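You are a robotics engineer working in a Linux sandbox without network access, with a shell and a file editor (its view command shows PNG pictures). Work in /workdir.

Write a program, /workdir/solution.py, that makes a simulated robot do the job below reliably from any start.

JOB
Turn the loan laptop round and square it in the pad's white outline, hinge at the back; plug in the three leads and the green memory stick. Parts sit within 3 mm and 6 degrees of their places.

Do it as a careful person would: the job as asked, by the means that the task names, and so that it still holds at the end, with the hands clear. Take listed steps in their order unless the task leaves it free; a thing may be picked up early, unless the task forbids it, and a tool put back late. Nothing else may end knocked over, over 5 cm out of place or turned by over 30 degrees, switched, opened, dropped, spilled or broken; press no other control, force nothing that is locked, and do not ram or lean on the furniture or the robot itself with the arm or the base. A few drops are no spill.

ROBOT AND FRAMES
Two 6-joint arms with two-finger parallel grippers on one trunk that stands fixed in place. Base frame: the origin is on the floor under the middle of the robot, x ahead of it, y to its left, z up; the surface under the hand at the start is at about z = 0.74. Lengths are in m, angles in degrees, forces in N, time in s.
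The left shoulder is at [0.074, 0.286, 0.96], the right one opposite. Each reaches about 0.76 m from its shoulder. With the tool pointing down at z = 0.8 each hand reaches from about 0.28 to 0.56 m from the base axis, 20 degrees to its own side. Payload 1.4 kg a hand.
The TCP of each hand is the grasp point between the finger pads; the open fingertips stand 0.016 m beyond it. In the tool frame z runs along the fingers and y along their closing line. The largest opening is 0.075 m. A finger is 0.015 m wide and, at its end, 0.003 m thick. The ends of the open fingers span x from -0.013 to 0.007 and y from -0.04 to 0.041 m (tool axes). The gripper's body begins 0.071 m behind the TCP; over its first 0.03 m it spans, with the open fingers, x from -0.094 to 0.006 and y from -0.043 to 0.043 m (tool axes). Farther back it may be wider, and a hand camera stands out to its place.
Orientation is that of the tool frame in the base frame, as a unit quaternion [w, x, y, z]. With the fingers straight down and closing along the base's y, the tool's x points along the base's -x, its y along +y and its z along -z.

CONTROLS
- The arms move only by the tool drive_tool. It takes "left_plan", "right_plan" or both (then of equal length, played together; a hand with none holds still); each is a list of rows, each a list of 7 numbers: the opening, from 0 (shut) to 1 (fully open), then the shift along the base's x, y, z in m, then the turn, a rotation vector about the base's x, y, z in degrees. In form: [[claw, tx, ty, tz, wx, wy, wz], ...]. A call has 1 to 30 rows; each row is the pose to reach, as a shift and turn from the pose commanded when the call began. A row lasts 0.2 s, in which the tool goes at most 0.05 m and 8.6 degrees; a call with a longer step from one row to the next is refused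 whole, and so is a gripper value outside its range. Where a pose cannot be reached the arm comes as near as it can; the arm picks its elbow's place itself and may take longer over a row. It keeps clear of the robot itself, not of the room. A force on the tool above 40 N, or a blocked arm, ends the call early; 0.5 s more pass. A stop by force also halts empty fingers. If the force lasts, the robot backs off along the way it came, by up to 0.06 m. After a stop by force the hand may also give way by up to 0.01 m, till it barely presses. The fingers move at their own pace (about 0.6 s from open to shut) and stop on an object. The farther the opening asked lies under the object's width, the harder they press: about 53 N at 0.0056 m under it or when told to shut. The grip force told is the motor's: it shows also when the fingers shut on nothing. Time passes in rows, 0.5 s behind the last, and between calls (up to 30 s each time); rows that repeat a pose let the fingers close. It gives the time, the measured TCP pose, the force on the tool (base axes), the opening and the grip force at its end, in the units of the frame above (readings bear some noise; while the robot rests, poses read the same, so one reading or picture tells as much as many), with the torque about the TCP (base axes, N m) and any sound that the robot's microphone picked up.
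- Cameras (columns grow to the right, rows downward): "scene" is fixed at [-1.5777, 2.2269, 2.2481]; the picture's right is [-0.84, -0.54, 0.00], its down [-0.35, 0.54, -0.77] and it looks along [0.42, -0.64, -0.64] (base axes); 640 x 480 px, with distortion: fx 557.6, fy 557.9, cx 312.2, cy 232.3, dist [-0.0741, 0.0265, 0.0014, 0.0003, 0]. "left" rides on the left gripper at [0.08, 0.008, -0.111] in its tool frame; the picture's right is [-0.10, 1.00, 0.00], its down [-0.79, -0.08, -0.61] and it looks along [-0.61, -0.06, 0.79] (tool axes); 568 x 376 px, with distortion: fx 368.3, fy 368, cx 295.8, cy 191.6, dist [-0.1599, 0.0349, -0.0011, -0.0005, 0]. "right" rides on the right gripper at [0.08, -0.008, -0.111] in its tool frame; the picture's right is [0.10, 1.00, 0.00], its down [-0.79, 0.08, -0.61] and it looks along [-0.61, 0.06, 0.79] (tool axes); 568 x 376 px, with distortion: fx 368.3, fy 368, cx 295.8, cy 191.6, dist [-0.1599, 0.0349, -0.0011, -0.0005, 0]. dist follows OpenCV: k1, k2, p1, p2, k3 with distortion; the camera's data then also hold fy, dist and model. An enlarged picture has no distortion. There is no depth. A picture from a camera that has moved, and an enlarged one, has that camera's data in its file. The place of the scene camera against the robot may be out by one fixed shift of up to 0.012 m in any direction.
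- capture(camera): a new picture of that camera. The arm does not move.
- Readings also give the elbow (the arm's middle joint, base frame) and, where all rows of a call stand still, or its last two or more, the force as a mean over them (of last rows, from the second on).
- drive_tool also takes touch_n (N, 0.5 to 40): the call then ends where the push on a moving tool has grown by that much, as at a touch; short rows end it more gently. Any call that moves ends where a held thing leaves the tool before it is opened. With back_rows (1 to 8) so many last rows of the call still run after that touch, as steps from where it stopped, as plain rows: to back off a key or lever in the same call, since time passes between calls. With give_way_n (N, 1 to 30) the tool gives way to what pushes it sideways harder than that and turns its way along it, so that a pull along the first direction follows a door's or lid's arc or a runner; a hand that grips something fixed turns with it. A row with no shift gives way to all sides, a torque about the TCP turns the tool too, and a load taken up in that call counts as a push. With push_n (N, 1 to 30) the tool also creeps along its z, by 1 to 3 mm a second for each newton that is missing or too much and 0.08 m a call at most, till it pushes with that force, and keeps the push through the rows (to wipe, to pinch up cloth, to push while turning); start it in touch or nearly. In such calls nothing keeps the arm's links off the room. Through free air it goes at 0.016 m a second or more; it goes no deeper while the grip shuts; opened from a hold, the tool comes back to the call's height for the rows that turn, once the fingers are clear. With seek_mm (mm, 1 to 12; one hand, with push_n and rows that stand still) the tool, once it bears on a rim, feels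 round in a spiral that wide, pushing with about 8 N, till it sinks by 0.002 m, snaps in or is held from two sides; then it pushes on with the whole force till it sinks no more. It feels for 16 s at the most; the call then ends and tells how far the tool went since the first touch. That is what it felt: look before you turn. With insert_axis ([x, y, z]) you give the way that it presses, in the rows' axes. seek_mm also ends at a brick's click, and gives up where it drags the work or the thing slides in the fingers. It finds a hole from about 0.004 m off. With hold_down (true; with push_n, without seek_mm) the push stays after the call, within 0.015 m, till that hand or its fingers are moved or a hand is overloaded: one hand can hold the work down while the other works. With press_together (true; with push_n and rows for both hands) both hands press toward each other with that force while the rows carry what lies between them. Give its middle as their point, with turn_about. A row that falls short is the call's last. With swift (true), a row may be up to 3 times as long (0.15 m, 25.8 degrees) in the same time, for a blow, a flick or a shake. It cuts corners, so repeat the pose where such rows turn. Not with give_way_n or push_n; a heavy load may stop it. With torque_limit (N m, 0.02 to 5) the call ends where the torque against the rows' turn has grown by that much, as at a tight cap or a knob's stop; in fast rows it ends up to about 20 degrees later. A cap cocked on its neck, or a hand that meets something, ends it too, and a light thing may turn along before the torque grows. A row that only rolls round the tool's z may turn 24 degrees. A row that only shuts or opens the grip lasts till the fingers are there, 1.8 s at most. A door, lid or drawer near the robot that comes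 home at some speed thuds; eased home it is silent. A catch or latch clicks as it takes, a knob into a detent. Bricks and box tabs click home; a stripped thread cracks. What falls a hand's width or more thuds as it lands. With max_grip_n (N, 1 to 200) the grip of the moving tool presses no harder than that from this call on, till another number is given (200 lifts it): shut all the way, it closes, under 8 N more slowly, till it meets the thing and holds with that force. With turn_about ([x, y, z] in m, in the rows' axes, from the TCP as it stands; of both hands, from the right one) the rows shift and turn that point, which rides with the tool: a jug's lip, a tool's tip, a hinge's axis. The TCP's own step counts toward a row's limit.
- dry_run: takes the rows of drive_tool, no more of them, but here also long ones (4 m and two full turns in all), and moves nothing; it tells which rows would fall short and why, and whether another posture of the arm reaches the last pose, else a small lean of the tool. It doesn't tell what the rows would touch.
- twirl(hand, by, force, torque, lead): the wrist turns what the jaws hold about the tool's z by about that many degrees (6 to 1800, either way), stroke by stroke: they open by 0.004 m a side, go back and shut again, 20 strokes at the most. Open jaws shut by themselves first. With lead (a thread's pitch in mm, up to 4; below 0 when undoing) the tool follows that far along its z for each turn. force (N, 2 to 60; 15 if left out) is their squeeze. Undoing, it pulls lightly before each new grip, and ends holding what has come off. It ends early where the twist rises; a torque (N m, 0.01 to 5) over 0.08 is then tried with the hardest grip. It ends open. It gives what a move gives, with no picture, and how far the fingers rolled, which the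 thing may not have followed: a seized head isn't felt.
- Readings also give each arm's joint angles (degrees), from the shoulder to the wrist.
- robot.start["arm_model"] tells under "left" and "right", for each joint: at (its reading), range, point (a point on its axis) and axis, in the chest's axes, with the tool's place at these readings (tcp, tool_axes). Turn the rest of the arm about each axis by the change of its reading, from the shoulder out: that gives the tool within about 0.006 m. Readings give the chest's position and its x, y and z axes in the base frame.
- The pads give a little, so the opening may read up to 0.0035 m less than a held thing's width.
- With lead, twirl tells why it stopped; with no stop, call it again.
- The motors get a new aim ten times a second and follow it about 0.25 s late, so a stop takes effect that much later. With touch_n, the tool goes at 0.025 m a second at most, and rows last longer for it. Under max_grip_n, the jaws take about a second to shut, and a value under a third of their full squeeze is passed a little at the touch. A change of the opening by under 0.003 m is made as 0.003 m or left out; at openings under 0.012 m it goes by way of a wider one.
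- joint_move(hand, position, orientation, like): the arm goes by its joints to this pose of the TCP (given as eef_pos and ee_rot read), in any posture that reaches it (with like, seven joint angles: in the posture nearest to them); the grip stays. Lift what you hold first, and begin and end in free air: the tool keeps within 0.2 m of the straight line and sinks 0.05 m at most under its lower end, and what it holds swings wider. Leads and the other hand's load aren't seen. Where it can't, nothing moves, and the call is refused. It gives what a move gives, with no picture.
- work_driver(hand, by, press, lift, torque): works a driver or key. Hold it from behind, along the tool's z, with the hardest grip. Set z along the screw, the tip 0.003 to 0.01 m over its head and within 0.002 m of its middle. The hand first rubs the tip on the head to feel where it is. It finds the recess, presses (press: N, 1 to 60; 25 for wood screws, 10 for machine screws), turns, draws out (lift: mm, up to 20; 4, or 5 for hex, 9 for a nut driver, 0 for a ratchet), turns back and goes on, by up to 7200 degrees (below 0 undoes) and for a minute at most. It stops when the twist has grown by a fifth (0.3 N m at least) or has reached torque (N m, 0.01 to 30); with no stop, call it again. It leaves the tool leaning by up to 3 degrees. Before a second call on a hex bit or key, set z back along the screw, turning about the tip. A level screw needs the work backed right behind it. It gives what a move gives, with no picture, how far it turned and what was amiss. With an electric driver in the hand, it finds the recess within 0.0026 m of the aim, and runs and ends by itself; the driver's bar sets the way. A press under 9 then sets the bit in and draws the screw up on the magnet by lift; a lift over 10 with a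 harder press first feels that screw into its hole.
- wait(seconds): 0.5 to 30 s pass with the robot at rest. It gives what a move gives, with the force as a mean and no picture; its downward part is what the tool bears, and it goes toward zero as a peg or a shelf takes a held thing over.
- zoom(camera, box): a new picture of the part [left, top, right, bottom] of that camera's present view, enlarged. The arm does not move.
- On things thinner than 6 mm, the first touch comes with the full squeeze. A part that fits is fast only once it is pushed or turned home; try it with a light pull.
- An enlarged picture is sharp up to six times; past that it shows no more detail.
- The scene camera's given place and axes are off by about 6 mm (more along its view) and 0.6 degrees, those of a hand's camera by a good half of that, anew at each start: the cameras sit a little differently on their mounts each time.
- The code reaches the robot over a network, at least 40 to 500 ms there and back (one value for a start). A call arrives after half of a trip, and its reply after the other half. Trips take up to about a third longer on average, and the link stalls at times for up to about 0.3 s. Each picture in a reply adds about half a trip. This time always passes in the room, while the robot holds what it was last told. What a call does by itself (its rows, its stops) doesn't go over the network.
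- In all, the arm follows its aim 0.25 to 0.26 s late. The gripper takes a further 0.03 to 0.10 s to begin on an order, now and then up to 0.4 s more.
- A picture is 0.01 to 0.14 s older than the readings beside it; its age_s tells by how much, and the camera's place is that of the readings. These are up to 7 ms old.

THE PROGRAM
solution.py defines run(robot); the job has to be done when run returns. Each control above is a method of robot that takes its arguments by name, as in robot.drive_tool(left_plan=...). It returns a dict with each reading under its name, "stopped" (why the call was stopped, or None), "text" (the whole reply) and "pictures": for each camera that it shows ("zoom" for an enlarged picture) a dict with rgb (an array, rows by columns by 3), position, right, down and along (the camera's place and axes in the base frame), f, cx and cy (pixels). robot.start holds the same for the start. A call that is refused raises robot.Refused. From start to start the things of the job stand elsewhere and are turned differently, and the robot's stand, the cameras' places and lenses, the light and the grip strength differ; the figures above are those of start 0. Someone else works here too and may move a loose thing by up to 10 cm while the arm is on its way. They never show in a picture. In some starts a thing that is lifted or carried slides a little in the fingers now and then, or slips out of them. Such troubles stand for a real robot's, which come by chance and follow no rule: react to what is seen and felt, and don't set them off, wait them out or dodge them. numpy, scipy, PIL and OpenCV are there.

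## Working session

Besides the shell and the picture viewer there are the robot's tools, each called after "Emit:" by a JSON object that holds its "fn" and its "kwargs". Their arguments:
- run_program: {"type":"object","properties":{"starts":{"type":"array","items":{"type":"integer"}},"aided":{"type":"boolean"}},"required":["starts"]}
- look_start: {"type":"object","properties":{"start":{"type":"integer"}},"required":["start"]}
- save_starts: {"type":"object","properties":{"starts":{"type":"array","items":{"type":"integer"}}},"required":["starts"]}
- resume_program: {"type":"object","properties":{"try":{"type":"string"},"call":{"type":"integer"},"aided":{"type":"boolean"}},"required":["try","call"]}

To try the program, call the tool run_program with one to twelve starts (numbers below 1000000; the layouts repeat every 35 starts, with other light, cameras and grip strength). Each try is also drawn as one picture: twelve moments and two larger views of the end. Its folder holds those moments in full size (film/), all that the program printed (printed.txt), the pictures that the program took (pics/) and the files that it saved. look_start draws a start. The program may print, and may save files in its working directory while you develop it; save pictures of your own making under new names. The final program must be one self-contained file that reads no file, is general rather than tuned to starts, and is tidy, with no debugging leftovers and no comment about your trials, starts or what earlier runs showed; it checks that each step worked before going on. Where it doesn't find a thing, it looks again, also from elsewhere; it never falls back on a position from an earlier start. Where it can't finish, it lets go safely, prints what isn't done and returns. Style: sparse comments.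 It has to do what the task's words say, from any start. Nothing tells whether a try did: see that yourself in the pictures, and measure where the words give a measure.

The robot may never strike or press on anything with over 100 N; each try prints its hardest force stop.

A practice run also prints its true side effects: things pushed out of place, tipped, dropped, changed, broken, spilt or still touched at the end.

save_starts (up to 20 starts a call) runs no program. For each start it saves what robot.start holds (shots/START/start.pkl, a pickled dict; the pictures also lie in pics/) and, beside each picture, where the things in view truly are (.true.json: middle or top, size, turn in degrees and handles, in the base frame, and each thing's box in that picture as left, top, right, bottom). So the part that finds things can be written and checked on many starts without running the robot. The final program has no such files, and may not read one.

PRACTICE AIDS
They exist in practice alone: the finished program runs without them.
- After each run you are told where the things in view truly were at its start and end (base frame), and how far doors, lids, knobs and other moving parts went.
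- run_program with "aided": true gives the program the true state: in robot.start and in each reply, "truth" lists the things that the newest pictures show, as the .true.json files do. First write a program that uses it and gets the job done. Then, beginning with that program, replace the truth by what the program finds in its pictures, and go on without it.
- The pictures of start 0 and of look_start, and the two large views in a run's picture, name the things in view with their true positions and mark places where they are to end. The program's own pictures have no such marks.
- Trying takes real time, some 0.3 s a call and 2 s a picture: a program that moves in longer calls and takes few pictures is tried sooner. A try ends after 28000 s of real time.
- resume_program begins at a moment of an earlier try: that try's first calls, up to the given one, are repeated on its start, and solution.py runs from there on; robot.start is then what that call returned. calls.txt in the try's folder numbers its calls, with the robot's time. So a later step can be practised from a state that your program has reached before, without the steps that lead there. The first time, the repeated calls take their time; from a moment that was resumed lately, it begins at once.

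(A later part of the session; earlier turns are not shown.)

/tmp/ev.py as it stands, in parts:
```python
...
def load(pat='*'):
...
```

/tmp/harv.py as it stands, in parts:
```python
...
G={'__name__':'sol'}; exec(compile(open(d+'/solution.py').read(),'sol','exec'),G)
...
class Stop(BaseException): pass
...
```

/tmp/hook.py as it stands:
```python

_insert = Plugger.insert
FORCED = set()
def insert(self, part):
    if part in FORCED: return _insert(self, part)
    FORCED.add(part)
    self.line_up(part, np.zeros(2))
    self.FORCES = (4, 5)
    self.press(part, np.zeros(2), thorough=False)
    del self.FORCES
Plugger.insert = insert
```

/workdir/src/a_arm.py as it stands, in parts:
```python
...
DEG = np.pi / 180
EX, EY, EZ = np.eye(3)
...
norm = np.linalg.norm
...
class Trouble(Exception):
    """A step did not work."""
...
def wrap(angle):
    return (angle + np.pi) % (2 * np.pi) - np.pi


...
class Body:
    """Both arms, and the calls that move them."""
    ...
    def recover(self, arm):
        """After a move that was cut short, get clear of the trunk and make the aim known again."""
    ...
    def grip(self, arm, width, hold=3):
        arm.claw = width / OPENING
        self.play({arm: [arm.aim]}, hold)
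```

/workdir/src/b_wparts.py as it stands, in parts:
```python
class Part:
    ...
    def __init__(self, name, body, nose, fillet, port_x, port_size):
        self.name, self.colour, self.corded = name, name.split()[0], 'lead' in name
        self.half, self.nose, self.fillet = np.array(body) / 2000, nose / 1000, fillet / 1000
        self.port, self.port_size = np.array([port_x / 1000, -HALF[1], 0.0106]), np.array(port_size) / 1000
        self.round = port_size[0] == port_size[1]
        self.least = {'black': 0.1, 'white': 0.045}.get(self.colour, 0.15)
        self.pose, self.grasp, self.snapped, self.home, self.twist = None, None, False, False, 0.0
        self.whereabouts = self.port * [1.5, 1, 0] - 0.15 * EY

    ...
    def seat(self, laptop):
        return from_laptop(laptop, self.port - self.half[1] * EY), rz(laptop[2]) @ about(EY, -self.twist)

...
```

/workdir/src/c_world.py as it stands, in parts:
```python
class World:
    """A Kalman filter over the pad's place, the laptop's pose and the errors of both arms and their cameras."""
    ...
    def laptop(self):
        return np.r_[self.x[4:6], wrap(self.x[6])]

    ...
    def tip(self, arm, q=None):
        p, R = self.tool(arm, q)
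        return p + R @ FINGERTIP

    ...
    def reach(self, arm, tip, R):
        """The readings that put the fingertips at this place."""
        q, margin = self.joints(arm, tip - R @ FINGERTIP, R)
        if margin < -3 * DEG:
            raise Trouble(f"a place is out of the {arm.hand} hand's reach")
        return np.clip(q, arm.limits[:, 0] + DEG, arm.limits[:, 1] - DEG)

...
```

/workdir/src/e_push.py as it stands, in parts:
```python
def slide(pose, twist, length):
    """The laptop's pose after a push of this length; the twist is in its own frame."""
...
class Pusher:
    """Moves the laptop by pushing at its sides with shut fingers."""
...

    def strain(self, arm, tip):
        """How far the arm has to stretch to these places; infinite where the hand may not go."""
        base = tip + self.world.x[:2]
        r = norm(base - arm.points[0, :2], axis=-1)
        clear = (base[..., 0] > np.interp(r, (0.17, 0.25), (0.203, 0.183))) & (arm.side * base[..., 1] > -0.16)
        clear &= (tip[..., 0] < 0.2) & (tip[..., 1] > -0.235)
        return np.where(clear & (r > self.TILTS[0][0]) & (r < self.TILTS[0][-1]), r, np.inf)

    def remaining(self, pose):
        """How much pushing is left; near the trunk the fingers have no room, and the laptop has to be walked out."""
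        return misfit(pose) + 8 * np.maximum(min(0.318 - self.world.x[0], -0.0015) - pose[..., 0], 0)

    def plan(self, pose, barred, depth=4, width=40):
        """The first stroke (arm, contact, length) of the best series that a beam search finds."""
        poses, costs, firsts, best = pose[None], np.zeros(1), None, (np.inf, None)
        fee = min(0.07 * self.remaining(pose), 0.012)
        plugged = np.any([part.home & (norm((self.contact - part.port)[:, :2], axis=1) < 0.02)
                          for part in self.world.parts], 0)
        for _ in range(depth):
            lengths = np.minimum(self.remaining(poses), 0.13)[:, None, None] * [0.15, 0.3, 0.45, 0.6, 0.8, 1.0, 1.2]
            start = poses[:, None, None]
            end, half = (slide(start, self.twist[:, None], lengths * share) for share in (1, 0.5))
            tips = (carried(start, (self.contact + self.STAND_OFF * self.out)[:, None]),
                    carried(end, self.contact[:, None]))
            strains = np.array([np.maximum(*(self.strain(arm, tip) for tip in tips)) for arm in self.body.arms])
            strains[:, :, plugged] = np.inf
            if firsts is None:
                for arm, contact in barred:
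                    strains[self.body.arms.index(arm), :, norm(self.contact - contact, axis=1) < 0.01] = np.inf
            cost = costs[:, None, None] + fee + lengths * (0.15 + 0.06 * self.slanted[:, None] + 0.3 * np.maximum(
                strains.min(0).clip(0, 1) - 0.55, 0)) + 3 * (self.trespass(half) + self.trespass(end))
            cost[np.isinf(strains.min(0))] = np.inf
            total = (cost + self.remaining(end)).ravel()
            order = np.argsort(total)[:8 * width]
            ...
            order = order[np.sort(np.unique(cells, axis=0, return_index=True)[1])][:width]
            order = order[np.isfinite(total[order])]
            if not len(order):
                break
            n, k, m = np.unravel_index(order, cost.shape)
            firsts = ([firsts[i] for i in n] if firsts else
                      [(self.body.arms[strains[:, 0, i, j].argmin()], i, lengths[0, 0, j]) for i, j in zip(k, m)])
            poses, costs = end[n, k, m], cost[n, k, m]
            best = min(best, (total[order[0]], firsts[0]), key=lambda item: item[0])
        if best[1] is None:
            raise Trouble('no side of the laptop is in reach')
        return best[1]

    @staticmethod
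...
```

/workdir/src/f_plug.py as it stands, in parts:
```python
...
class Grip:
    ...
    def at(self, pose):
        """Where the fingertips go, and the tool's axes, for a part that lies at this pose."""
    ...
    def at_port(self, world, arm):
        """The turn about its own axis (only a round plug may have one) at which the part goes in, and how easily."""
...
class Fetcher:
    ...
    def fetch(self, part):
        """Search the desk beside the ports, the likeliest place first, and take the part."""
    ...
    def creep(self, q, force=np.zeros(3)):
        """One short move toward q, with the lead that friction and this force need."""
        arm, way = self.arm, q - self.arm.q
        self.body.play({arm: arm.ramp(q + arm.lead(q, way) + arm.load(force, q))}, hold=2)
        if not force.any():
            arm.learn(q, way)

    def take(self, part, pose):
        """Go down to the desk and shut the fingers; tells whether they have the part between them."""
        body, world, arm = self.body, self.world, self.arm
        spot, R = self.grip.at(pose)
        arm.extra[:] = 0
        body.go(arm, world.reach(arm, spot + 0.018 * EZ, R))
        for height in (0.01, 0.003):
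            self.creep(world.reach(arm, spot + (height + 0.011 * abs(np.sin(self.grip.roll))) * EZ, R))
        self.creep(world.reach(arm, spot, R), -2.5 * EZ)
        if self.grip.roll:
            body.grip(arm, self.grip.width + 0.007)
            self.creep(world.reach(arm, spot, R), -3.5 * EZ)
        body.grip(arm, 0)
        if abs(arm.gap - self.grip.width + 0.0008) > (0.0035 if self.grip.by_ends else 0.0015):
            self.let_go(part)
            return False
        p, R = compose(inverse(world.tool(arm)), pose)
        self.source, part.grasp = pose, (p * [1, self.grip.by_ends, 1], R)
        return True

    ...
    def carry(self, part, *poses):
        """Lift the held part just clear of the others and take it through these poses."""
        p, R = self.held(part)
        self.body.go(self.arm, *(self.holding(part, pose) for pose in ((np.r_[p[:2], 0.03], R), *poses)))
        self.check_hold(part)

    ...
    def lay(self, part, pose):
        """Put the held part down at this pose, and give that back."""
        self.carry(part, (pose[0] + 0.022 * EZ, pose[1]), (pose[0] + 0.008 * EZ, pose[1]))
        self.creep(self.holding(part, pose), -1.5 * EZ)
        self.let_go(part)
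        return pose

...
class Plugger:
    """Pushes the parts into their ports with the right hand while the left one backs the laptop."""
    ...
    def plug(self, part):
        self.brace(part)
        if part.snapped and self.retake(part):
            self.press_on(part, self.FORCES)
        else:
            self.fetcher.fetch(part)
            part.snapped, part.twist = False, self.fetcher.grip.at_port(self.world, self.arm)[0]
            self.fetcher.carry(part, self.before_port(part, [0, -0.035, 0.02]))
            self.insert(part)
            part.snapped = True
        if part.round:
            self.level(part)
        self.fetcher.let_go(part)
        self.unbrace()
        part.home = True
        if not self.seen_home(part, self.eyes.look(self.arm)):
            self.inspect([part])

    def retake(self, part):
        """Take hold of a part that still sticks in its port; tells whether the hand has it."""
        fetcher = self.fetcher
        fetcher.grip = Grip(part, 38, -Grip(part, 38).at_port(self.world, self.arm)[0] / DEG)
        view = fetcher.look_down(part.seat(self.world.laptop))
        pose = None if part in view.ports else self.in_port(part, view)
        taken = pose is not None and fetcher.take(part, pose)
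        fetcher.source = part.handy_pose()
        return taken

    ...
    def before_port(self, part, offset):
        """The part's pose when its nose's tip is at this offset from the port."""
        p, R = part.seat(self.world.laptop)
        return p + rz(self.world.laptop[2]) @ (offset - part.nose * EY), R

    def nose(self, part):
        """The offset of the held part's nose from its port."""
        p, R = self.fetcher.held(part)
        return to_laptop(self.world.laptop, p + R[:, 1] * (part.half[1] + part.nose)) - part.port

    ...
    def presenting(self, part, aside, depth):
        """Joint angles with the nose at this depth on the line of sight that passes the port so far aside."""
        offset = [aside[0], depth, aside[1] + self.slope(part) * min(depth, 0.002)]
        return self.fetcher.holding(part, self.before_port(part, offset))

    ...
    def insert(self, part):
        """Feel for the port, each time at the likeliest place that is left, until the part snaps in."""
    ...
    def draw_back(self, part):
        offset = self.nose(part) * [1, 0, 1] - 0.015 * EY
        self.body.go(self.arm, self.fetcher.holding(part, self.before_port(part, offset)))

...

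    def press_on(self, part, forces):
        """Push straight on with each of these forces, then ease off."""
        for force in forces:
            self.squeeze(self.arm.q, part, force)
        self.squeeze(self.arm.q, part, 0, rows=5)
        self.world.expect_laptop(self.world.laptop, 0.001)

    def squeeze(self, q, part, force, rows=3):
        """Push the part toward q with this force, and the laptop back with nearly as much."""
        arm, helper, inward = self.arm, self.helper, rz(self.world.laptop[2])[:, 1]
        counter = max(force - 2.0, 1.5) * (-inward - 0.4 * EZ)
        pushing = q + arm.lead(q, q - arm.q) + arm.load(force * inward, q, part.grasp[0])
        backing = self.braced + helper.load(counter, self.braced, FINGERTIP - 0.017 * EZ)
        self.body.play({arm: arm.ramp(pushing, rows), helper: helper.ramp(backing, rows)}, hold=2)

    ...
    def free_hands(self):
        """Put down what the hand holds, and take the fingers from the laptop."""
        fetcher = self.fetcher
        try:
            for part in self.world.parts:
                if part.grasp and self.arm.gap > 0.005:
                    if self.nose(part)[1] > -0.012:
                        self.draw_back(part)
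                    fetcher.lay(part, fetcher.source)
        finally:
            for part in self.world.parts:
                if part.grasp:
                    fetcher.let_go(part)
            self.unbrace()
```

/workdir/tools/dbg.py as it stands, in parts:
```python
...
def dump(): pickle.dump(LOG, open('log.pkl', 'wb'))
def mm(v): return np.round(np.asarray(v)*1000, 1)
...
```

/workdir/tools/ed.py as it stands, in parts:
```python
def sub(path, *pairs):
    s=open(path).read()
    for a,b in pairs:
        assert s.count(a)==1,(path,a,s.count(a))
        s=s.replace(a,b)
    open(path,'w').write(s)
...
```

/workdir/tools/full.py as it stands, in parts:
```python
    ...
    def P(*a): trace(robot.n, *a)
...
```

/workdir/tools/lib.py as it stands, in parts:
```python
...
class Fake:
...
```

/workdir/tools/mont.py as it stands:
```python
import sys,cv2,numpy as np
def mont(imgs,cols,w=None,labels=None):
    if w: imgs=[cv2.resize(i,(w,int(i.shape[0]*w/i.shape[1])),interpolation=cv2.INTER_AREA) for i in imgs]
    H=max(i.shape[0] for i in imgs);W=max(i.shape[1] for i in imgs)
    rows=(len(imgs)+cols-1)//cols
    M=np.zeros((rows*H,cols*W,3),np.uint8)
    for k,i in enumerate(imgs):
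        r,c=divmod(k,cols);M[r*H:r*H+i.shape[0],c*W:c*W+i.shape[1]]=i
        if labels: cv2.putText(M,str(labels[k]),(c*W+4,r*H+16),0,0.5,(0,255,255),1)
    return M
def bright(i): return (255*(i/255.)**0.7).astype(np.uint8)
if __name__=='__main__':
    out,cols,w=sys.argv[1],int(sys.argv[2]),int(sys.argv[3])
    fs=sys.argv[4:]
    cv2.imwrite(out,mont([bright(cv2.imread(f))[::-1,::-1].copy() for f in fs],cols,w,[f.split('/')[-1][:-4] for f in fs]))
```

View /workdir/runs/065_start413/film.png

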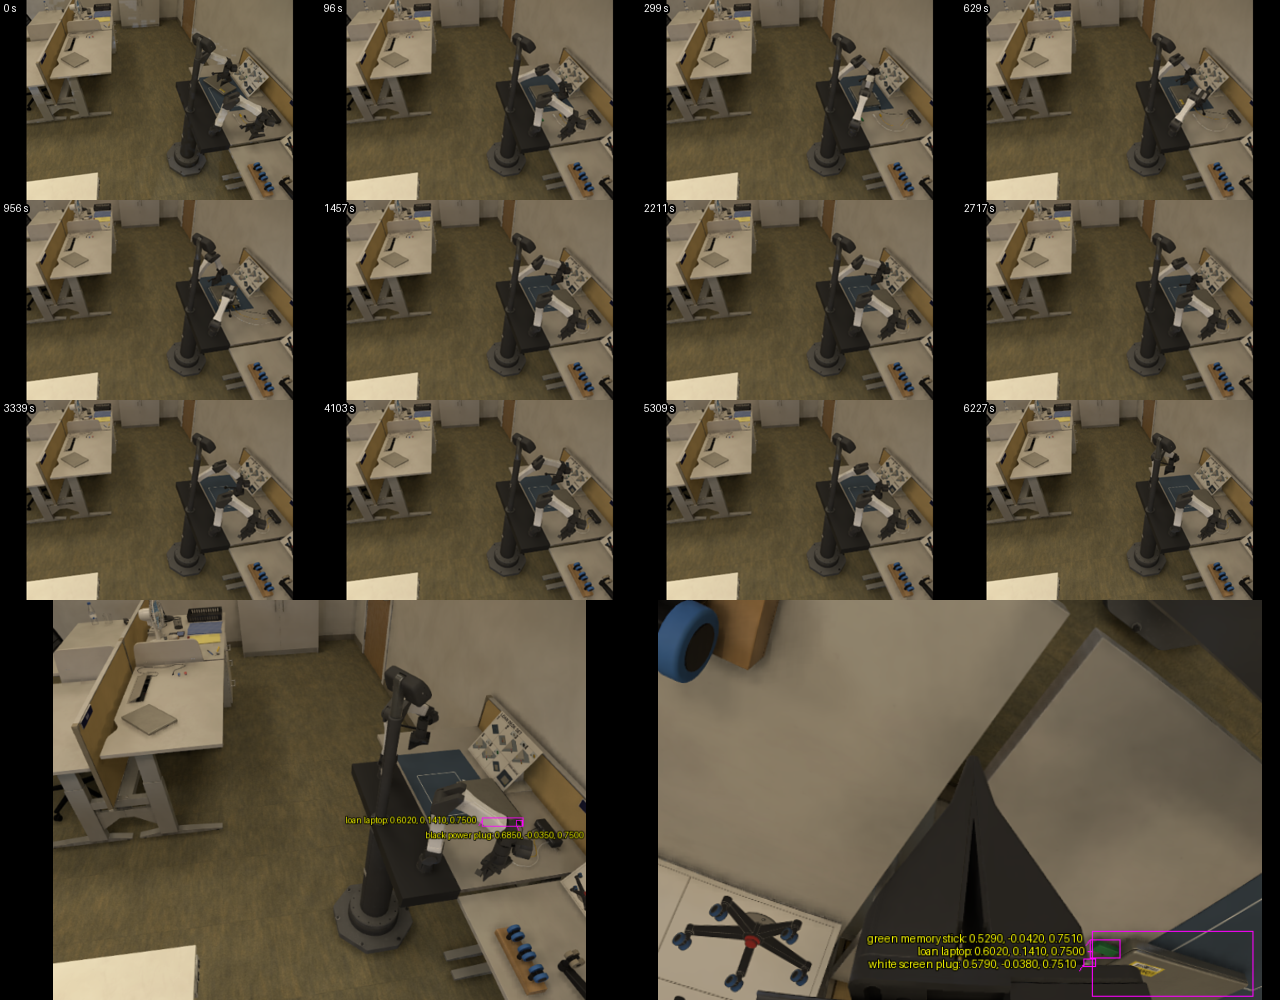

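```bash
cd /workdir && cat > /tmp/ps.py <<'EOF'
from lib import *
import types
b=Body(Fake(pickle.load(open('runs/064_start0/log.pkl','rb'))[0][2])); w=World(b); P=Pusher(types.SimpleNamespace(body=b,world=w))
rng=np.random.default_rng(0)
def sim(pose,n=30):
    pose=np.array(pose,float); worst=0
    for i in range(n):
        if norm(pose[:2])<0.003 and abs(pose[2])<0.02: return f'{i}',pose
        try: arm,k,l=P.plan(pose,[])
        except Trouble: return 'T',pose
        pose=slide(pose,P.twist[k],l); pose[2]=wrap(pose[2])
    return 'X',pose
if __name__=='__main__':
  home=int(sys.argv[1])
  for p in w.parts: p.home=bool(home)
  t=time.time()
  for o in ((.32,.145),(.37,.045),(.42,.245),(.47,.095),(.52,.045),(.52,.145)):
    w.x[:2]=o; row=[]
    for r in (0.06,0.1):
        for a in range(0,360,45):
            res,pose=sim([r*np.cos(a*DEG),r*np.sin(a*DEG),rng.normal()*0.08]); row.append(f'{a}:{res}'+(str((pose[:2]*1000).astype(int)) if res in 'TX' else ''))
        row.append('|')
    print(o,' '.join(row),flush=True)
  print(time.time()-t)
EOF
export OMP_NUM_THREADS=1; ./py /tmp/ps.py 0 > /tmp/ps0.txt & ./py /tmp/ps.py 1 > /tmp/ps1.txt; wait; cat /tmp/ps0.txt /tmp/ps1.txt
```

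```text
(0.32, 0.145) 0:1 45:2 90:2 135:3 180:4 225:3 270:3 315:2 | 0:4 45:2 90:2 135:3 180:5 225:T[  -7 -380] 270:6 315:3 |
(0.37, 0.045) 0:2 45:2 90:2 135:2 180:2 225:2 270:3 315:3 | 0:3 45:2 90:2 135:4 180:4 225:T[ 300 -122] 270:5 315:4 |
(0.42, 0.245) 0:2 45:2 90:2 135:2 180:2 225:2 270:4 315:2 | 0:3 45:2 90:3 135:3 180:3 225:3 270:5 315:3 |
(0.47, 0.095) 0:3 45:2 90:2 135:2 180:1 225:2 270:3 315:3 | 0:4 45:3 90:3 135:2 180:2 225:4 270:5 315:4 |
(0.52, 0.045) 0:20 45:6 90:2 135:2 180:2 225:2 270:4 315:4 | 0:X[39  0] 45:17 90:3 135:2 180:2 225:4 270:4 315:X[50  6] |
(0.52, 0.145) 0:5 45:3 90:2 135:3 180:2 225:2 270:3 315:3 | 0:23 45:6 90:2 135:2 180:2 225:4 270:T[ 252 -124] 315:X[82 -3] |
12.601239442825317
(0.32, 0.145) 0:1 45:2 90:2 135:3 180:4 225:3 270:5 315:2 | 0:5 45:2 90:2 135:3 180:6 225:T[  -7 -380] 270:6 315:3 |
(0.37, 0.045) 0:2 45:2 90:2 135:2 180:2 225:2 270:3 315:3 | 0:3 45:2 90:2 135:4 180:4 225:T[ 300 -122] 270:5 315:4 |
(0.42, 0.245) 0:2 45:2 90:2 135:2 180:2 225:3 270:3 315:2 | 0:4 45:2 90:3 135:3 180:3 225:4 270:6 315:4 |
(0.47, 0.095) 0:3 45:2 90:2 135:2 180:1 225:2 270:5 315:3 | 0:6 45:3 90:3 135:2 180:2 225:3 270:T[ 297 -120] 315:4 |
(0.52, 0.045) 0:21 45:6 90:2 135:2 180:2 225:3 270:4 315:4 | 0:X[26 15] 45:18 90:3 135:2 180:2 225:3 270:4 315:X[71  7] |
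(0.52, 0.145) 0:5 45:3 90:2 135:3 180:2 225:2 270:3 315:3 | 0:X[42  7] 45:6 90:2 135:2 180:2 225:4 270:T[ 252 -124] 315:T[262 -72] |
14.662408113479614
```

```bash
cd /workdir && cp -r src /tmp/src_w11a && cat > /tmp/e.py <<'EOF'
from ed import sub
sub('src/e_push.py',
('''    def strain(self, arm, tip):
''','''    def strain(self, arm, tip, least_y):
'''),
("(tip[..., 1] > -0.235)","(tip[..., 1] > least_y)"),
('''    def plan(self, pose, barred, depth=4, width=40):
        """The first stroke (arm, contact, length) of the best series that a beam search finds."""
        poses, costs, firsts, best = pose[None], np.zeros(1), None, (np.inf, None)
''','''    def plan(self, pose, barred):
        """The next stroke (arm, contact, length). The fingers go among the plugs only if little else helps."""
        for least_y, share in ((-0.235, 0.7), (-0.31, 0.98)):
            stroke, left = self.search(pose, barred, least_y)
            if left < share * self.remaining(pose):
                return stroke
        raise Trouble('no push within reach would bring the laptop nearer')

    def search(self, pose, barred, least_y, depth=4, width=40):
        """The first stroke of the best series that a beam search finds, and the pushing that this series leaves."""
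        poses, costs, firsts, best = pose[None], np.zeros(1), None, (np.inf, None, np.inf)
'''),
('''            strains = np.array([np.maximum(*(self.strain(arm, tip) for tip in tips)) for arm in self.body.arms])
''','''            strains = np.array([np.maximum(*(self.strain(arm, tip, least_y) for tip in tips))
                                for arm in self.body.arms])
'''),
('''            best = min(best, (total[order[0]], firsts[0]), key=lambda item: item[0])
        if best[1] is None:
            raise Trouble('no side of the laptop is in reach')
        return best[1]
''','''            best = min(best, (total[order[0]], firsts[0], self.remaining(poses[0])), key=lambda item: item[0])
        return best[1:]
'''))
EOF
./py /tmp/e.py; export OMP_NUM_THREADS=1; ./py /tmp/ps.py 0 > /tmp/ps0.txt & ./py /tmp/ps.py 1 > /tmp/ps1.txt; wait; cat /tmp/ps0.txt /tmp/ps1.txt
sed -e 's/^r=R(); out=\[\].*/r=R(); out=[]; Pusher=G["Pusher"]; plan=Pusher.plan/' /tmp/harv.py | sed -n '1,/^r=R/p' > /tmp/harv2.py; cat >> /tmp/harv2.py <<'EOF'
def f(s,pose,barred,*a,**k):
    res=plan(s,pose,barred,*a,**k); out.append((s.world.x.copy(),pose.copy(),[(a.hand,c) for a,c in barred],[p.home for p in s.world.parts],(res[0].hand,res[1],res[2]))); return res
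def stop(*a): raise Stop('plug')
Pusher.plan=f; G['Plugger'].plug=stop; G['dump']=lambda:None; G['save_fits']=lambda:None; G['snap']=lambda *a,**k:None
try: G['run'](r)
except Stop as e: pass
os.makedirs('/tmp/plans',exist_ok=True); pickle.dump(out,open(f'/tmp/plans/{run}.pkl','wb'))
EOF
export OPENBLAS_NUM_THREADS=1; time (ls runs | grep -E '^(044|045|063|064)_' | xargs -P2 -n1 python3 /tmp/harv2.py 2>&1 | cut -c1-150)
cat > /tmp/ps2.py <<'EOF'
import sys; sys.path.insert(0,'/tmp')
from ps import *
n=0;rat=[]
for f in sorted(glob.glob('/tmp/plans/*.pkl')):
    for x,pose,barred,homes,res in pickle.load(open(f,'rb')):
        w.x[:]=x; barred=[(getattr(b,h),c) for h,c in barred]; n+=1
        rat.append(P.search(pose,barred,-0.235)[1]/P.remaining(pose))
        try: a,k,l=P.plan(pose,barred); new=(a.hand,k,l)
        except Trouble: new=None
        if new is None or new[:2]!=res[:2] or rat[-1]>0.6: print(f[11:-4],pose*[1000,1000,57.3],len(barred),res,new,round(rat[-1],2))
print(n,np.percentile(rat,[50,90,99,100])*100)
EOF
./py /tmp/ps2.py
```

```text
(0.32, 0.145) 0:1 45:2 90:2 135:3 180:4 225:3 270:3 315:2 | 0:4 45:2 90:2 135:3 180:5 225:4 270:3 315:3 |
(0.37, 0.045) 0:2 45:2 90:2 135:2 180:2 225:2 270:3 315:3 | 0:3 45:2 90:2 135:4 180:4 225:3 270:3 315:4 |
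(0.42, 0.245) 0:2 45:2 90:2 135:2 180:2 225:2 270:4 315:2 | 0:3 45:2 90:3 135:3 180:3 225:3 270:5 315:3 |
(0.47, 0.095) 0:3 45:2 90:2 135:2 180:1 225:2 270:3 315:3 | 0:4 45:3 90:3 135:2 180:2 225:4 270:5 315:4 |
(0.52, 0.045) 0:20 45:6 90:2 135:2 180:2 225:2 270:4 315:4 | 0:X[39  0] 45:17 90:3 135:2 180:2 225:4 270:4 315:15 |
(0.52, 0.145) 0:5 45:3 90:2 135:3 180:2 225:2 270:3 315:3 | 0:T[ 97 -11] 45:6 90:2 135:2 180:2 225:4 270:2 315:4 |
14.185285568237305
(0.32, 0.145) 0:1 45:2 90:2 135:3 180:4 225:3 270:5 315:2 | 0:5 45:2 90:2 135:3 180:6 225:4 270:3 315:3 |
(0.37, 0.045) 0:2 45:2 90:2 135:2 180:2 225:2 270:3 315:3 | 0:3 45:2 90:2 135:4 180:4 225:3 270:3 315:4 |
(0.42, 0.245) 0:2 45:2 90:2 135:2 180:2 225:3 270:3 315:2 | 0:4 45:2 90:3 135:3 180:3 225:4 270:6 315:4 |
(0.47, 0.095) 0:3 45:2 90:2 135:2 180:1 225:2 270:5 315:3 | 0:6 45:3 90:3 135:2 180:2 225:3 270:2 315:4 |
(0.52, 0.045) 0:T[60 -7] 45:6 90:2 135:2 180:2 225:3 270:4 315:4 | 0:T[82 -7] 45:T[53 -3] 90:3 135:2 180:2 225:3 270:4 315:4 |
(0.52, 0.145) 0:5 45:3 90:2 135:3 180:2 225:2 270:3 315:3 | 0:T[ 97 -11] 45:6 90:2 135:2 180:2 225:4 270:2 315:3 |
8.903788805007935
Trouble: a move ended early: left hand out of reach, approached as far as the arm can
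294 [ 3.2 17.2 35.9 41.1]
real	2m39.657s
user	4m21.846s
sys	0m5.206s
```

```bash
cd /workdir && cat > /tmp/e.py <<'EOF'
from ed import sub
sub('src/e_push.py',("(-0.31, 0.98)","(-0.31, 1.0)"))
sub('src/b_wparts.py',("self.pose, self.grasp, self.snapped, self.home","self.pose, self.grasp, self.lodged, self.home"))
sub('src/f_plug.py',
('''        """Go down to the desk and shut the fingers; tells whether they have the part between them."""
        body, world, arm = self.body, self.world, self.arm
        spot, R = self.grip.at(pose)
''','''        """Go down, onto the desk if the part lies there, and shut the fingers; tells whether they have the part."""
        body, world, arm = self.body, self.world, self.arm
        (spot, R), down = self.grip.at(pose), -EZ * (not part.lodged)
'''),
("self.creep(world.reach(arm, spot, R), -2.5 * EZ)","self.creep(world.reach(arm, spot, R), 2.5 * down)"),
("        if self.grip.roll:\n            body.grip","        if self.grip.roll or part.lodged:\n            body.grip"),
("self.creep(world.reach(arm, spot, R), -3.5 * EZ)","self.creep(world.reach(arm, spot, R), 3.5 * down)"),
('''        if part.snapped and self.retake(part):
            self.press_on(part, self.FORCES)
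        else:
            self.fetcher.fetch(part)
            part.snapped, part.twist = False, self.fetcher.grip.at_port(self.world, self.arm)[0]
            self.fetcher.carry(part, self.before_port(part, [0, -0.035, 0.02]))
            self.insert(part)
            part.snapped = True
''','''        if part.lodged and self.retake(part):
            self.press_home(part)
        else:
            part.lodged = False
            self.fetcher.fetch(part)
            part.twist = self.fetcher.grip.at_port(self.world, self.arm)[0]
            self.fetcher.carry(part, self.before_port(part, [0, -0.035, 0.02]))
            self.insert(part)
            part.lodged = True
'''),
('''        """Take hold of a part that still sticks in its port; tells whether the hand has it."""
        fetcher = self.fetcher
''','''        """Take hold, square to the laptop, of a part that sticks in its port; tells whether the hand has it."""
        fetcher = self.fetcher
'''),
('''        taken = pose is not None and fetcher.take(part, pose)
''','''        p, R = part.seat(self.world.laptop)
        taken = pose is not None and fetcher.take(part, (p + min((pose[0] - p) @ R[:, 1], 0) * R[:, 1], R))
'''),
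('''    def press_on(self, part, forces):
        """Push straight on with each of these forces, then ease off."""
        for force in forces:
            self.squeeze(self.arm.q, part, force)
''','''    def press_home(self, part):
        """Bring a retaken part into line with its port, and push with every force in turn."""
        for force in (2, 2, 2, *self.FORCES):
            self.squeeze(self.presenting(part, np.zeros(2), self.nose(part)[1] + 0.001), part, force)
        self.press_on(part, ())

    def press_on(self, part, forces):
        """Push straight on with each of these forces, as far as the arm will, then ease off."""
        with contextlib.suppress(Trouble):
            for force in forces:
                self.squeeze(self.arm.q, part, force)
'''),
('''        """Put down what the hand holds, and take the fingers from the laptop."""
''','''        """Put down what the hand holds, unless it sticks in its port, and take the fingers from the laptop."""
'''),
('''                    if self.nose(part)[1] > -0.012:
                        self.draw_back(part)
                    fetcher.lay(part, fetcher.source)
''','''                    x, depth, z = self.nose(part)
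                    part.lodged = depth > self.PARTLY_IN and np.hypot(x, z) < 0.008
                    if not part.lodged:
                        if depth > -0.012:
                            self.draw_back(part)
                        fetcher.lay(part, fetcher.source)
'''))
EOF
./py /tmp/e.py && ./mk /tmp/hook.py
```

```text
(no output)
```

```bash
cd /workdir && sed -i 's/part.lodged = depth > self.PARTLY_IN/part.lodged |= depth > self.PARTLY_IN/' src/f_plug.py && ./mk /tmp/hook.py
```

```text
(no output)
```

Emit:
{"fn": "run_program", "kwargs": {"starts": [413,0,1,27,25,7], "aided": true}}

```text
start 413: the program ran to its end; ended at 777 s after 505 calls; force stops 0; side effects: none; picture: runs/066_start413/film.png
truly, at the start (base frame, m): loan laptop middle [0.448, 0.441, 0.751], turned -65.0 degrees; black power plug middle [0.505, -0.078, 0.746], turned -6.0 degrees; yellow network plug middle [0.468, -0.054, 0.746], turned -4.0 degrees; white screen plug middle [0.405, -0.043, 0.745], turned 7.0 degrees; loan laptop lid middle [0.447, 0.44, 0.764], turned to -0.0 degrees (shut 0.0, open 110.0); white screen lead middle [0.546, -0.202, 0.743]; yellow network lead middle [0.588, -0.162, 0.743]
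truly, at the end (base frame, m): loan laptop middle [0.421, 0.245, 0.751], turned -90.0 degrees; black power plug middle [0.504, 0.068, 0.752], turned 1.0 degrees; yellow network plug middle [0.451, 0.07, 0.752], turned 1.0 degrees; white screen plug middle [0.399, 0.067, 0.752], turned 0.0 degrees; green memory stick middle [0.347, 0.066, 0.751], turned 0.0 degrees; loan laptop lid middle [0.42, 0.245, 0.764], turned to -0.0 degrees (shut 0.0, open 110.0)
truly, parts that move: loan laptop lid turns from 0 (shut) to 110 (open) degrees: -0 at the start, -0 to -0 on the way, -0 at the end
Trouble: the black power lead is not home in its port
Trouble: the yellow network lead is not home in its port
Trouble: the white screen lead is not home in its port
Trouble: the green memory stick is not home in its port
END lap [1.2 0.5] -0.3 true (array([1., 0.]), 0.0) [1, 1, 1, 1] 777 s 505 calls b5- tw0.9 tw0.9 y5- w5- g5- strokes 7 picks 8 scans 13

start 0: the program ran to its end; ended at 846 s after 541 calls; force stops 0; side effects: none; picture: runs/066_start0/film.png
truly, at the start (base frame, m): loan laptop middle [0.475, 0.093, 0.751], turned 67.0 degrees; black power plug middle [0.568, -0.19, 0.746], turned 2.0 degrees; yellow network plug middle [0.502, -0.153, 0.746], turned 6.0 degrees; white screen plug middle [0.408, -0.2, 0.745], turned 5.0 degrees; green memory stick middle [0.298, -0.21, 0.745], turned 7.0 degrees; loan laptop lid middle [0.476, 0.093, 0.764], turned to -0.0 degrees (shut 0.0, open 110.0); white screen lead middle [0.552, -0.334, 0.743]; yellow network lead middle [0.604, -0.27, 0.743]; black power lead middle [0.648, -0.235, 0.743]
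truly, at the end (base frame, m): loan laptop middle [0.42, 0.146, 0.751], turned -90.0 degrees; white screen plug middle [0.398, -0.033, 0.751], turned 3.0 degrees; green memory stick middle [0.345, -0.033, 0.751], turned 0.0 degrees; loan laptop lid middle [0.419, 0.146, 0.764], turned to -0.0 degrees (shut 0.0, open 110.0); white screen lead middle [0.535, -0.227, 0.743]
truly, parts that move: loan laptop lid turns from 0 (shut) to 110 (open) degrees: -0 at the start, -0 to -0 on the way, -0 at the end
Trouble: the black power lead is not home in its port
Trouble: the yellow network lead is not home in its port
Trouble: the white screen lead is not home in its port
Trouble: the green memory stick is not home in its port
END lap [-0.3  0.7] -0.3 true (array([-0.,  1.]), 0.0) [1, 1, 1, 1] 846 s 541 calls SLIDE b5- tw-0.0 tw-0.8 y5- w5- g5- strokes 12 picks 8 scans 13

start 1: the program ran to its end; ended at 693 s after 524 calls; force stops 0; side effects: none; picture: runs/066_start1/film.png
truly, at the start (base frame, m): loan laptop middle [0.41, 0.129, 0.751], turned 6.0 degrees; black power plug middle [0.472, -0.124, 0.746], turned 1.0 degrees; yellow network plug middle [0.382, -0.086, 0.746], turned -7.0 degrees; white screen plug middle [0.347, -0.09, 0.745], turned 1.0 degrees; green memory stick middle [0.269, -0.126, 0.745], turned -12.0 degrees; loan laptop lid middle [0.41, 0.128, 0.764], turned to -0.0 degrees (shut 0.0, open 110.0); white screen lead middle [0.493, -0.25, 0.743]; yellow network lead middle [0.522, -0.189, 0.743]; black power lead middle [0.577, -0.169, 0.743]
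truly, at the end (base frame, m): loan laptop middle [0.37, 0.195, 0.751], turned -90.0 degrees; black power plug middle [0.453, 0.018, 0.752], turned 3.0 degrees; yellow network plug middle [0.4, 0.02, 0.752], turned 0.0 degrees; white screen plug middle [0.349, 0.017, 0.751], turned 1.0 degrees; green memory stick middle [0.296, 0.016, 0.751], turned 0.0 degrees; loan laptop lid middle [0.369, 0.195, 0.764], turned to -0.0 degrees (shut 0.0, open 110.0); white screen lead middle [0.488, -0.18, 0.743]
truly, parts that move: loan laptop lid turns from 0 (shut) to 110 (open) degrees: -0 at the start, -0 to -0 on the way, -0 at the end
Trouble: the black power lead is not home in its port
Trouble: the yellow network lead is not home in its port
Trouble: the white screen lead is not home in its port
Trouble: the green memory stick is not home in its port
END lap [0.4 0.5] -0.1 true (array([-0.,  0.]), 0.0) [1, 1, 1, 1] 693 s 524 calls b5- tw-0.0 tw-0.7 y5- w5- g5- g24+ strokes 9 picks 8 scans 15

start 27: the program ran to its end; ended at 970 s after 538 calls; force stops 0; side effects: none; picture: runs/066_start27/film.png
truly, at the start (base frame, m): loan laptop middle [0.492, 0.151, 0.751], turned 90.0 degrees; black power plug middle [0.617, -0.129, 0.746], turned -2.0 degrees; yellow network plug middle [0.483, -0.189, 0.746], turned -4.0 degrees; white screen plug middle [0.448, -0.15, 0.745], turned 1.0 degrees; green memory stick middle [0.411, -0.148, 0.745], turned 4.0 degrees; loan laptop lid middle [0.493, 0.151, 0.764], turned to -0.0 degrees (shut 0.0, open 110.0); white screen lead middle [0.594, -0.305, 0.743]; yellow network lead middle [0.628, -0.268, 0.743]
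truly, at the end (base frame, m): loan laptop middle [0.47, 0.146, 0.751], turned -90.0 degrees; white screen plug middle [0.449, -0.033, 0.751], turned 2.0 degrees; green memory stick middle [0.396, -0.034, 0.751], turned 0.0 degrees; loan laptop lid middle [0.469, 0.146, 0.764], turned to -0.0 degrees (shut 0.0, open 110.0); white screen lead middle [0.588, -0.229, 0.743]
truly, parts that move: loan laptop lid turns from 0 (shut) to 110 (open) degrees: -0 at the start, -0 to -0 on the way, -0 at the end
Trouble: the black power lead is not home in its port
Trouble: the yellow network lead is not home in its port
Trouble: the white screen lead is not home in its port
Trouble: the green memory stick is not home in its port
END lap [-0.3  0.3] 0.0 true (array([-0.,  1.]), 0.0) [1, 1, 1, 1] 969 s 538 calls b5- tw0.9 tw0.6 y5- w5- g5- strokes 11 picks 8 scans 14

start 25: the program ran to its end; ended at 917 s after 552 calls; force stops 0; side effects: none; picture: runs/066_start25/film.png
truly, at the start (base frame, m): loan laptop middle [0.553, 0.108, 0.751], turned -174.0 degrees; black power plug middle [0.606, -0.157, 0.746], turned 0.0 degrees; yellow network plug middle [0.569, -0.157, 0.746], turned 5.0 degrees; white screen plug middle [0.501, -0.176, 0.745], turned 4.0 degrees; green memory stick middle [0.411, -0.185, 0.745], turned -16.0 degrees; loan laptop lid middle [0.553, 0.109, 0.764], turned to -0.0 degrees (shut 0.0, open 110.0); white screen lead middle [0.645, -0.319, 0.743]; yellow network lead middle [0.691, -0.265, 0.743]; black power lead middle [0.72, -0.207, 0.743]
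truly, at the end (base frame, m): loan laptop middle [0.521, 0.145, 0.751], turned -90.0 degrees; green memory stick middle [0.447, -0.034, 0.752], turned 0.0 degrees; loan laptop lid middle [0.52, 0.145, 0.764], turned to -0.0 degrees (shut 0.0, open 110.0)
truly, parts that move: loan laptop lid turns from 0 (shut) to 110 (open) degrees: -0 at the start, -0 to -0 on the way, -0 at the end
Trouble: the black power lead is not home in its port
Trouble: the yellow network lead is not home in its port
Trouble: the white screen lead is not home in its port
Trouble: the green memory stick is not home in its port
END lap [ 0.8 -0.4] 0.0 true (array([ 1., -0.]), 0.0) [1, 1, 1, 1] 917 s 552 calls b5- tw7.7 tw9.3 y5- w5- g5- strokes 11 picks 8 scans 13

start 7: the program ran to its end; ended at 821 s after 538 calls; force stops 0; side effects: none; picture: runs/066_start7/film.png
truly, at the start (base frame, m): loan laptop middle [0.482, 0.454, 0.751], turned 124.0 degrees; black power plug middle [0.624, -0.051, 0.746], turned 4.0 degrees; yellow network plug middle [0.479, -0.036, 0.746], turned -8.0 degrees; white screen plug middle [0.427, -0.076, 0.745], turned -6.0 degrees; green memory stick middle [0.385, -0.127, 0.745], turned 20.0 degrees; loan laptop lid middle [0.483, 0.455, 0.764], turned to -0.0 degrees (shut 0.0, open 110.0); white screen lead middle [0.586, -0.213, 0.743]
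truly, at the end (base frame, m): loan laptop middle [0.47, 0.245, 0.751], turned -89.0 degrees; black power plug middle [0.555, 0.069, 0.752], turned 4.0 degrees; yellow network plug middle [0.502, 0.071, 0.752], turned 0.0 degrees; white screen plug middle [0.45, 0.066, 0.751], turned 0.0 degrees; green memory stick middle [0.398, 0.066, 0.752], turned 1.0 degrees; loan laptop lid middle [0.469, 0.245, 0.764], turned to -0.0 degrees (shut 0.0, open 110.0)
truly, parts that move: loan laptop lid turns from 0 (shut) to 110 (open) degrees: -0 at the start, -0 to -0 on the way, -0 at the end
Trouble: the black power lead is not home in its port
Trouble: the yellow network lead is not home in its port
Trouble: the white screen lead is not home in its port
Trouble: the green memory stick is not home in its port
END lap [0.1 0.5] 0.6 true (array([-0.,  0.]), 1.0) [1, 1, 1, 1] 821 s 538 calls b5- tw4.8 tw5.7 y5- w5- g5- strokes 11 picks 8 scans 14
```

```bash
cd /workdir && grep -vE "creep|held|look " runs/066_start1/trace.txt | awk '/green memory/{c++} c>=2' | head -32 | cut -c1-150; for s in 413 0 1 27 25 7; do grep -c "snap'" runs/066_start$s/trace.txt; done; grep -h '!!!' runs/066*/trace.txt
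cat > /tmp/hook2.py <<'EOF'

_squeeze = Plugger.squeeze
FORCED = set()
def squeeze(self, q, part, force, rows=3):
    _squeeze(self, q, part, force, rows)
    k = (self.world.parts.index(part) + int(round(self.world.x[1] / 0.05))) % 4
    if part not in FORCED and (force >= (2, 6, 12, 99)[k] or self.body.snapped):
        FORCED.add(part)
        for arm in self.body.arms: self.body.recover(arm)
        raise Trouble(f'forced stop {part.colour} {force} {self.body.snapped} {mm(self.nose(part))}')
Plugger.squeeze = squeeze
EOF
./mk /tmp/hook2.py
```

```text
449 ===== green memory stick
SNAP plug_green_2 449
457 RETAKE green False 0.04 [ -73.9 -180.4   41.7] (array([ -73., -194.,    5.]), 0.0, 90)
462 scan [ -30.6 -392.7  262.6] 0.64
     fit 466 green 1.0 [-0.1  0.   0.2] [0.5 0.1 0.1]
466 hover [ -72.8 -192.8    5.1] (array([ -73.2, -191.8,    5. ]), 0) (array([ -73., -194.,    5.]), 0.0, 90) (30, 0, False)
471 take True 0.017 [ -74.6 -195.6   -1.2] miss [-1.4 -2.4 -1.2]
     fit 473 green 1.0 [-0.  -0.4  0.2] [ 0.5 -0.  -0. ]
473 gauged [ -74.3 -191.6    5.2] (array([ -74., -194.,    6.]), 0.0, 90)
     fit 477 green 1.0 [-0.  -0.  -0.1] [ 0.3 -0.   0. ]
489 lined [0. 0.] [ 1.  1. -1.] twist 0 q [ 47.1  30.4 121.6   6.1  70.4 -38.9]
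490    F 2 [-0.9  2.6 -0.4] [-0.3 -1.5  1.1] [ 0.   1.6 -0.7] []
491    F 4 [-0.2  4.6 -0.1] [-1.8 -4.5  1.6] [-0.1  0.6  1.6] []
492    F 6 [-0.2  5.6  0.1] [-1.3 -9.3  1.8] [-1.2  4.1  2.1] []
493    F 9 [0.2 7.9 0.7] [ -0.8 -11.5   1.5] [-0.2  6.5  2. ] []
494    F 12 [ 0.3 10.   1. ] [ -1.1 -13.6   1.6] [-0.2  9.2  2.3] []
495    F 15 [ 0.6 11.1  1.7] [ -2.4 -17.8   2.1] [ 0.9 11.8  6.4] []
496    F 18 [ 0.8 15.6  2.4] [ -2.  -19.7   1.1] [ 0.1 15.1  4.1] ['snap']
497    F 21 [ 1.5 16.4  3.3] [  0.3 -20.5   0.6] [-0.3 16.5  6.3] []
498    F 24 [ 1.8 17.4  3.7] [  0.3 -23.1   0.2] [ 1.2 19.2  8.7] []
499    F 0 [ 0.2 10.5 -0.2] [ 0.1 -1.4  3.1] [0.2 0.9 2.9] []
499 PRESS green IN [-0.9  0.4] [ 0.2 10.5 -0.2]
     fit 505 green 0.85 [-0.3 -1.9 -0.5] [0.4 0.7 0.3]
     fit 505 green 0.84 [-0.3  4.1 -0.5] [ 0.3 -0.1  0.3]
     fit 505 green 0.21 [0.6 3.7 0.1] [0.3 0.  0.1]
     fit 505 green 0.08 [-2.  -0.2 -0. ] [-0.   0.   1.2]
505 seen_home green True (array([ -74., -184.,   10.]), 0.0, 92)
514 scan [-162.4 -165.5  263. ] 0.75
     fit 515 black 0.52 [ 1.1 -0.3  0.1] [-0.1 -0.   1.6]
     fit 515 black 0.26 [1.3 0.1 0.1] [-0.2 -0.   1.5]
     fit 515 black 0.15 [ 2.4 -0.6  0.1] [ 0.1 -0.  -0.6]
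     fit 515 black 0.2 [-1.5  1.1 -0.1] [ 0.1  0.  -1. ]
4
4
4
4
4
4
```

Emit:
{"fn": "run_program", "kwargs": {"starts": [413,0,1,11], "aided": true}}

```text
start 413: the program ran to its end; ended at 859 s after 544 calls; force stops 0; side effects: none; picture: runs/067_start413/film.png
truly, at the start (base frame, m): loan laptop middle [0.448, 0.441, 0.751], turned -65.0 degrees; black power plug middle [0.505, -0.078, 0.746], turned -6.0 degrees; yellow network plug middle [0.468, -0.054, 0.746], turned -4.0 degrees; white screen plug middle [0.405, -0.043, 0.745], turned 7.0 degrees; loan laptop lid middle [0.447, 0.44, 0.764], turned to -0.0 degrees (shut 0.0, open 110.0); white screen lead middle [0.546, -0.202, 0.743]; yellow network lead middle [0.588, -0.162, 0.743]
truly, at the end (base frame, m): loan laptop middle [0.42, 0.245, 0.751], turned -90.0 degrees; black power plug middle [0.503, 0.069, 0.752], turned 2.0 degrees; yellow network plug middle [0.451, 0.07, 0.752], turned 1.0 degrees; white screen plug middle [0.399, 0.067, 0.752], turned 0.0 degrees; green memory stick middle [0.347, 0.066, 0.752], turned 1.0 degrees; loan laptop lid middle [0.419, 0.245, 0.764], turned to -0.0 degrees (shut 0.0, open 110.0)
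truly, parts that move: loan laptop lid turns from 0 (shut) to 110 (open) degrees: -0 at the start, -0 to -0 on the way, -0 at the end
Trouble: forced stop black 6 False [0.5 6.5 0.2]
Trouble: forced stop yellow 12 True [ 0.5 23.1  0.7]
Trouble: forced stop white 9 True [-0.2 11.2  1.5]
Trouble: forced stop green 2 False [-1.2  0.2 -2. ]
END lap [1.  0.7] 0.0 true (array([-0.,  0.]), 0.0) [1, 1, 1, 1] 859 s 544 calls tw1.0 g21+ strokes 9 picks 8 scans 6

start 0: the program ran to its end; ended at 951 s after 602 calls; force stops 0; side effects: none; picture: runs/067_start0/film.png
truly, at the start (base frame, m): loan laptop middle [0.475, 0.093, 0.751], turned 67.0 degrees; black power plug middle [0.568, -0.19, 0.746], turned 2.0 degrees; yellow network plug middle [0.502, -0.153, 0.746], turned 6.0 degrees; white screen plug middle [0.408, -0.2, 0.745], turned 5.0 degrees; green memory stick middle [0.298, -0.21, 0.745], turned 7.0 degrees; loan laptop lid middle [0.476, 0.093, 0.764], turned to -0.0 degrees (shut 0.0, open 110.0); white screen lead middle [0.552, -0.334, 0.743]; yellow network lead middle [0.604, -0.27, 0.743]; black power lead middle [0.648, -0.235, 0.743]
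truly, at the end (base frame, m): loan laptop middle [0.42, 0.145, 0.751], turned -90.0 degrees; white screen plug middle [0.399, -0.033, 0.752], turned 0.0 degrees; green memory stick middle [0.346, -0.034, 0.752], turned 0.0 degrees; loan laptop lid middle [0.419, 0.145, 0.764], turned to -0.0 degrees (shut 0.0, open 110.0); white screen lead middle [0.535, -0.227, 0.743]
truly, parts that move: loan laptop lid turns from 0 (shut) to 110 (open) degrees: -0 at the start, -0 to -0 on the way, -0 at the end
Trouble: forced stop black 15 True [ 5.3 32.6  1.7]
Trouble: forced stop yellow 2 False [0.2 2.8 0.6]
Trouble: forced stop white 6 False [0.2 4.1 1. ]
Trouble: forced stop green 12 True [-0.7 16.2  1.2]
END lap [0.2 0.2] -0.1 true (array([-0., -0.]), 0.0) [1, 1, 1, 1] 951 s 602 calls tw-0.7 y21+ strokes 17 picks 8 scans 6

start 1: the program ran to its end; ended at 854 s after 614 calls; force stops 0; side effects: none; picture: runs/067_start1/film.png
truly, at the start (base frame, m): loan laptop middle [0.41, 0.129, 0.751], turned 6.0 degrees; black power plug middle [0.472, -0.124, 0.746], turned 1.0 degrees; yellow network plug middle [0.382, -0.086, 0.746], turned -7.0 degrees; white screen plug middle [0.347, -0.09, 0.745], turned 1.0 degrees; green memory stick middle [0.269, -0.126, 0.745], turned -12.0 degrees; loan laptop lid middle [0.41, 0.128, 0.764], turned to -0.0 degrees (shut 0.0, open 110.0); white screen lead middle [0.493, -0.25, 0.743]; yellow network lead middle [0.522, -0.189, 0.743]; black power lead middle [0.577, -0.169, 0.743]
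truly, at the end (base frame, m): loan laptop middle [0.37, 0.195, 0.751], turned -90.0 degrees; black power plug middle [0.453, 0.018, 0.752], turned 3.0 degrees; yellow network plug middle [0.4, 0.02, 0.752], turned 0.0 degrees; white screen plug middle [0.349, 0.017, 0.752], turned 0.0 degrees; green memory stick middle [0.296, 0.016, 0.752], turned 0.0 degrees; loan laptop lid middle [0.369, 0.195, 0.764], turned to -0.0 degrees (shut 0.0, open 110.0); white screen lead middle [0.488, -0.179, 0.743]
truly, parts that move: loan laptop lid turns from 0 (shut) to 110 (open) degrees: -0 at the start, -0 to -0 on the way, -0 at the end
Trouble: forced stop black 2 False [ 1.2  1.7 -0.4]
Trouble: forced stop yellow 6 False [0.3 8.8 0.5]
Trouble: forced stop white 12 True [-0.1 16.3  0.9]
Trouble: forced stop green 15 True [ 2.3 22.3  1.2]
END lap [0.7 0.3] -0.2 true (array([-0.,  0.]), 0.0) [1, 1, 1, 1] 854 s 614 calls b21+ tw0.4 strokes 16 picks 8 scans 6

start 11: the program ran to its end; ended at 970 s after 641 calls; force stops 0; side effects: none; picture: runs/067_start11/film.png
truly, at the start (base frame, m): loan laptop middle [0.433, 0.291, 0.751], turned 104.0 degrees; black power plug middle [0.578, -0.205, 0.746], turned -5.0 degrees; yellow network plug middle [0.538, -0.235, 0.746], turned 5.0 degrees; white screen plug middle [0.468, -0.221, 0.745], turned 1.0 degrees; green memory stick middle [0.359, -0.266, 0.745], turned -14.0 degrees; loan laptop lid middle [0.435, 0.292, 0.764], turned to -0.0 degrees (shut 0.0, open 110.0)
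truly, at the end (base frame, m): loan laptop middle [0.471, 0.094, 0.751], turned -90.0 degrees; white screen plug middle [0.448, -0.084, 0.752], turned 0.0 degrees; green memory stick middle [0.396, -0.085, 0.751], turned 0.0 degrees; white screen lead middle [0.586, -0.278, 0.744]
truly, parts that move: loan laptop lid turns from 0 (shut) to 110 (open) degrees: -0 at the start, -0 to -0 on the way, -0 at the end
Trouble: forced stop black 12 True [ 2.5 21.6  0.8]
Trouble: forced stop yellow 15 True [ 1.3 30.6  1. ]
Trouble: forced stop white 2 False [0.7 1.1 0.3]
Trouble: forced stop green 6 False [-0.2  5.1 -0.5]
END lap [ 0.7 -0.5] -0.2 true (array([ 1., -1.]), 0.0) [1, 1, 1, 1] 970 s 641 calls tw0.8 w15+ strokes 19 picks 8 scans 6
```

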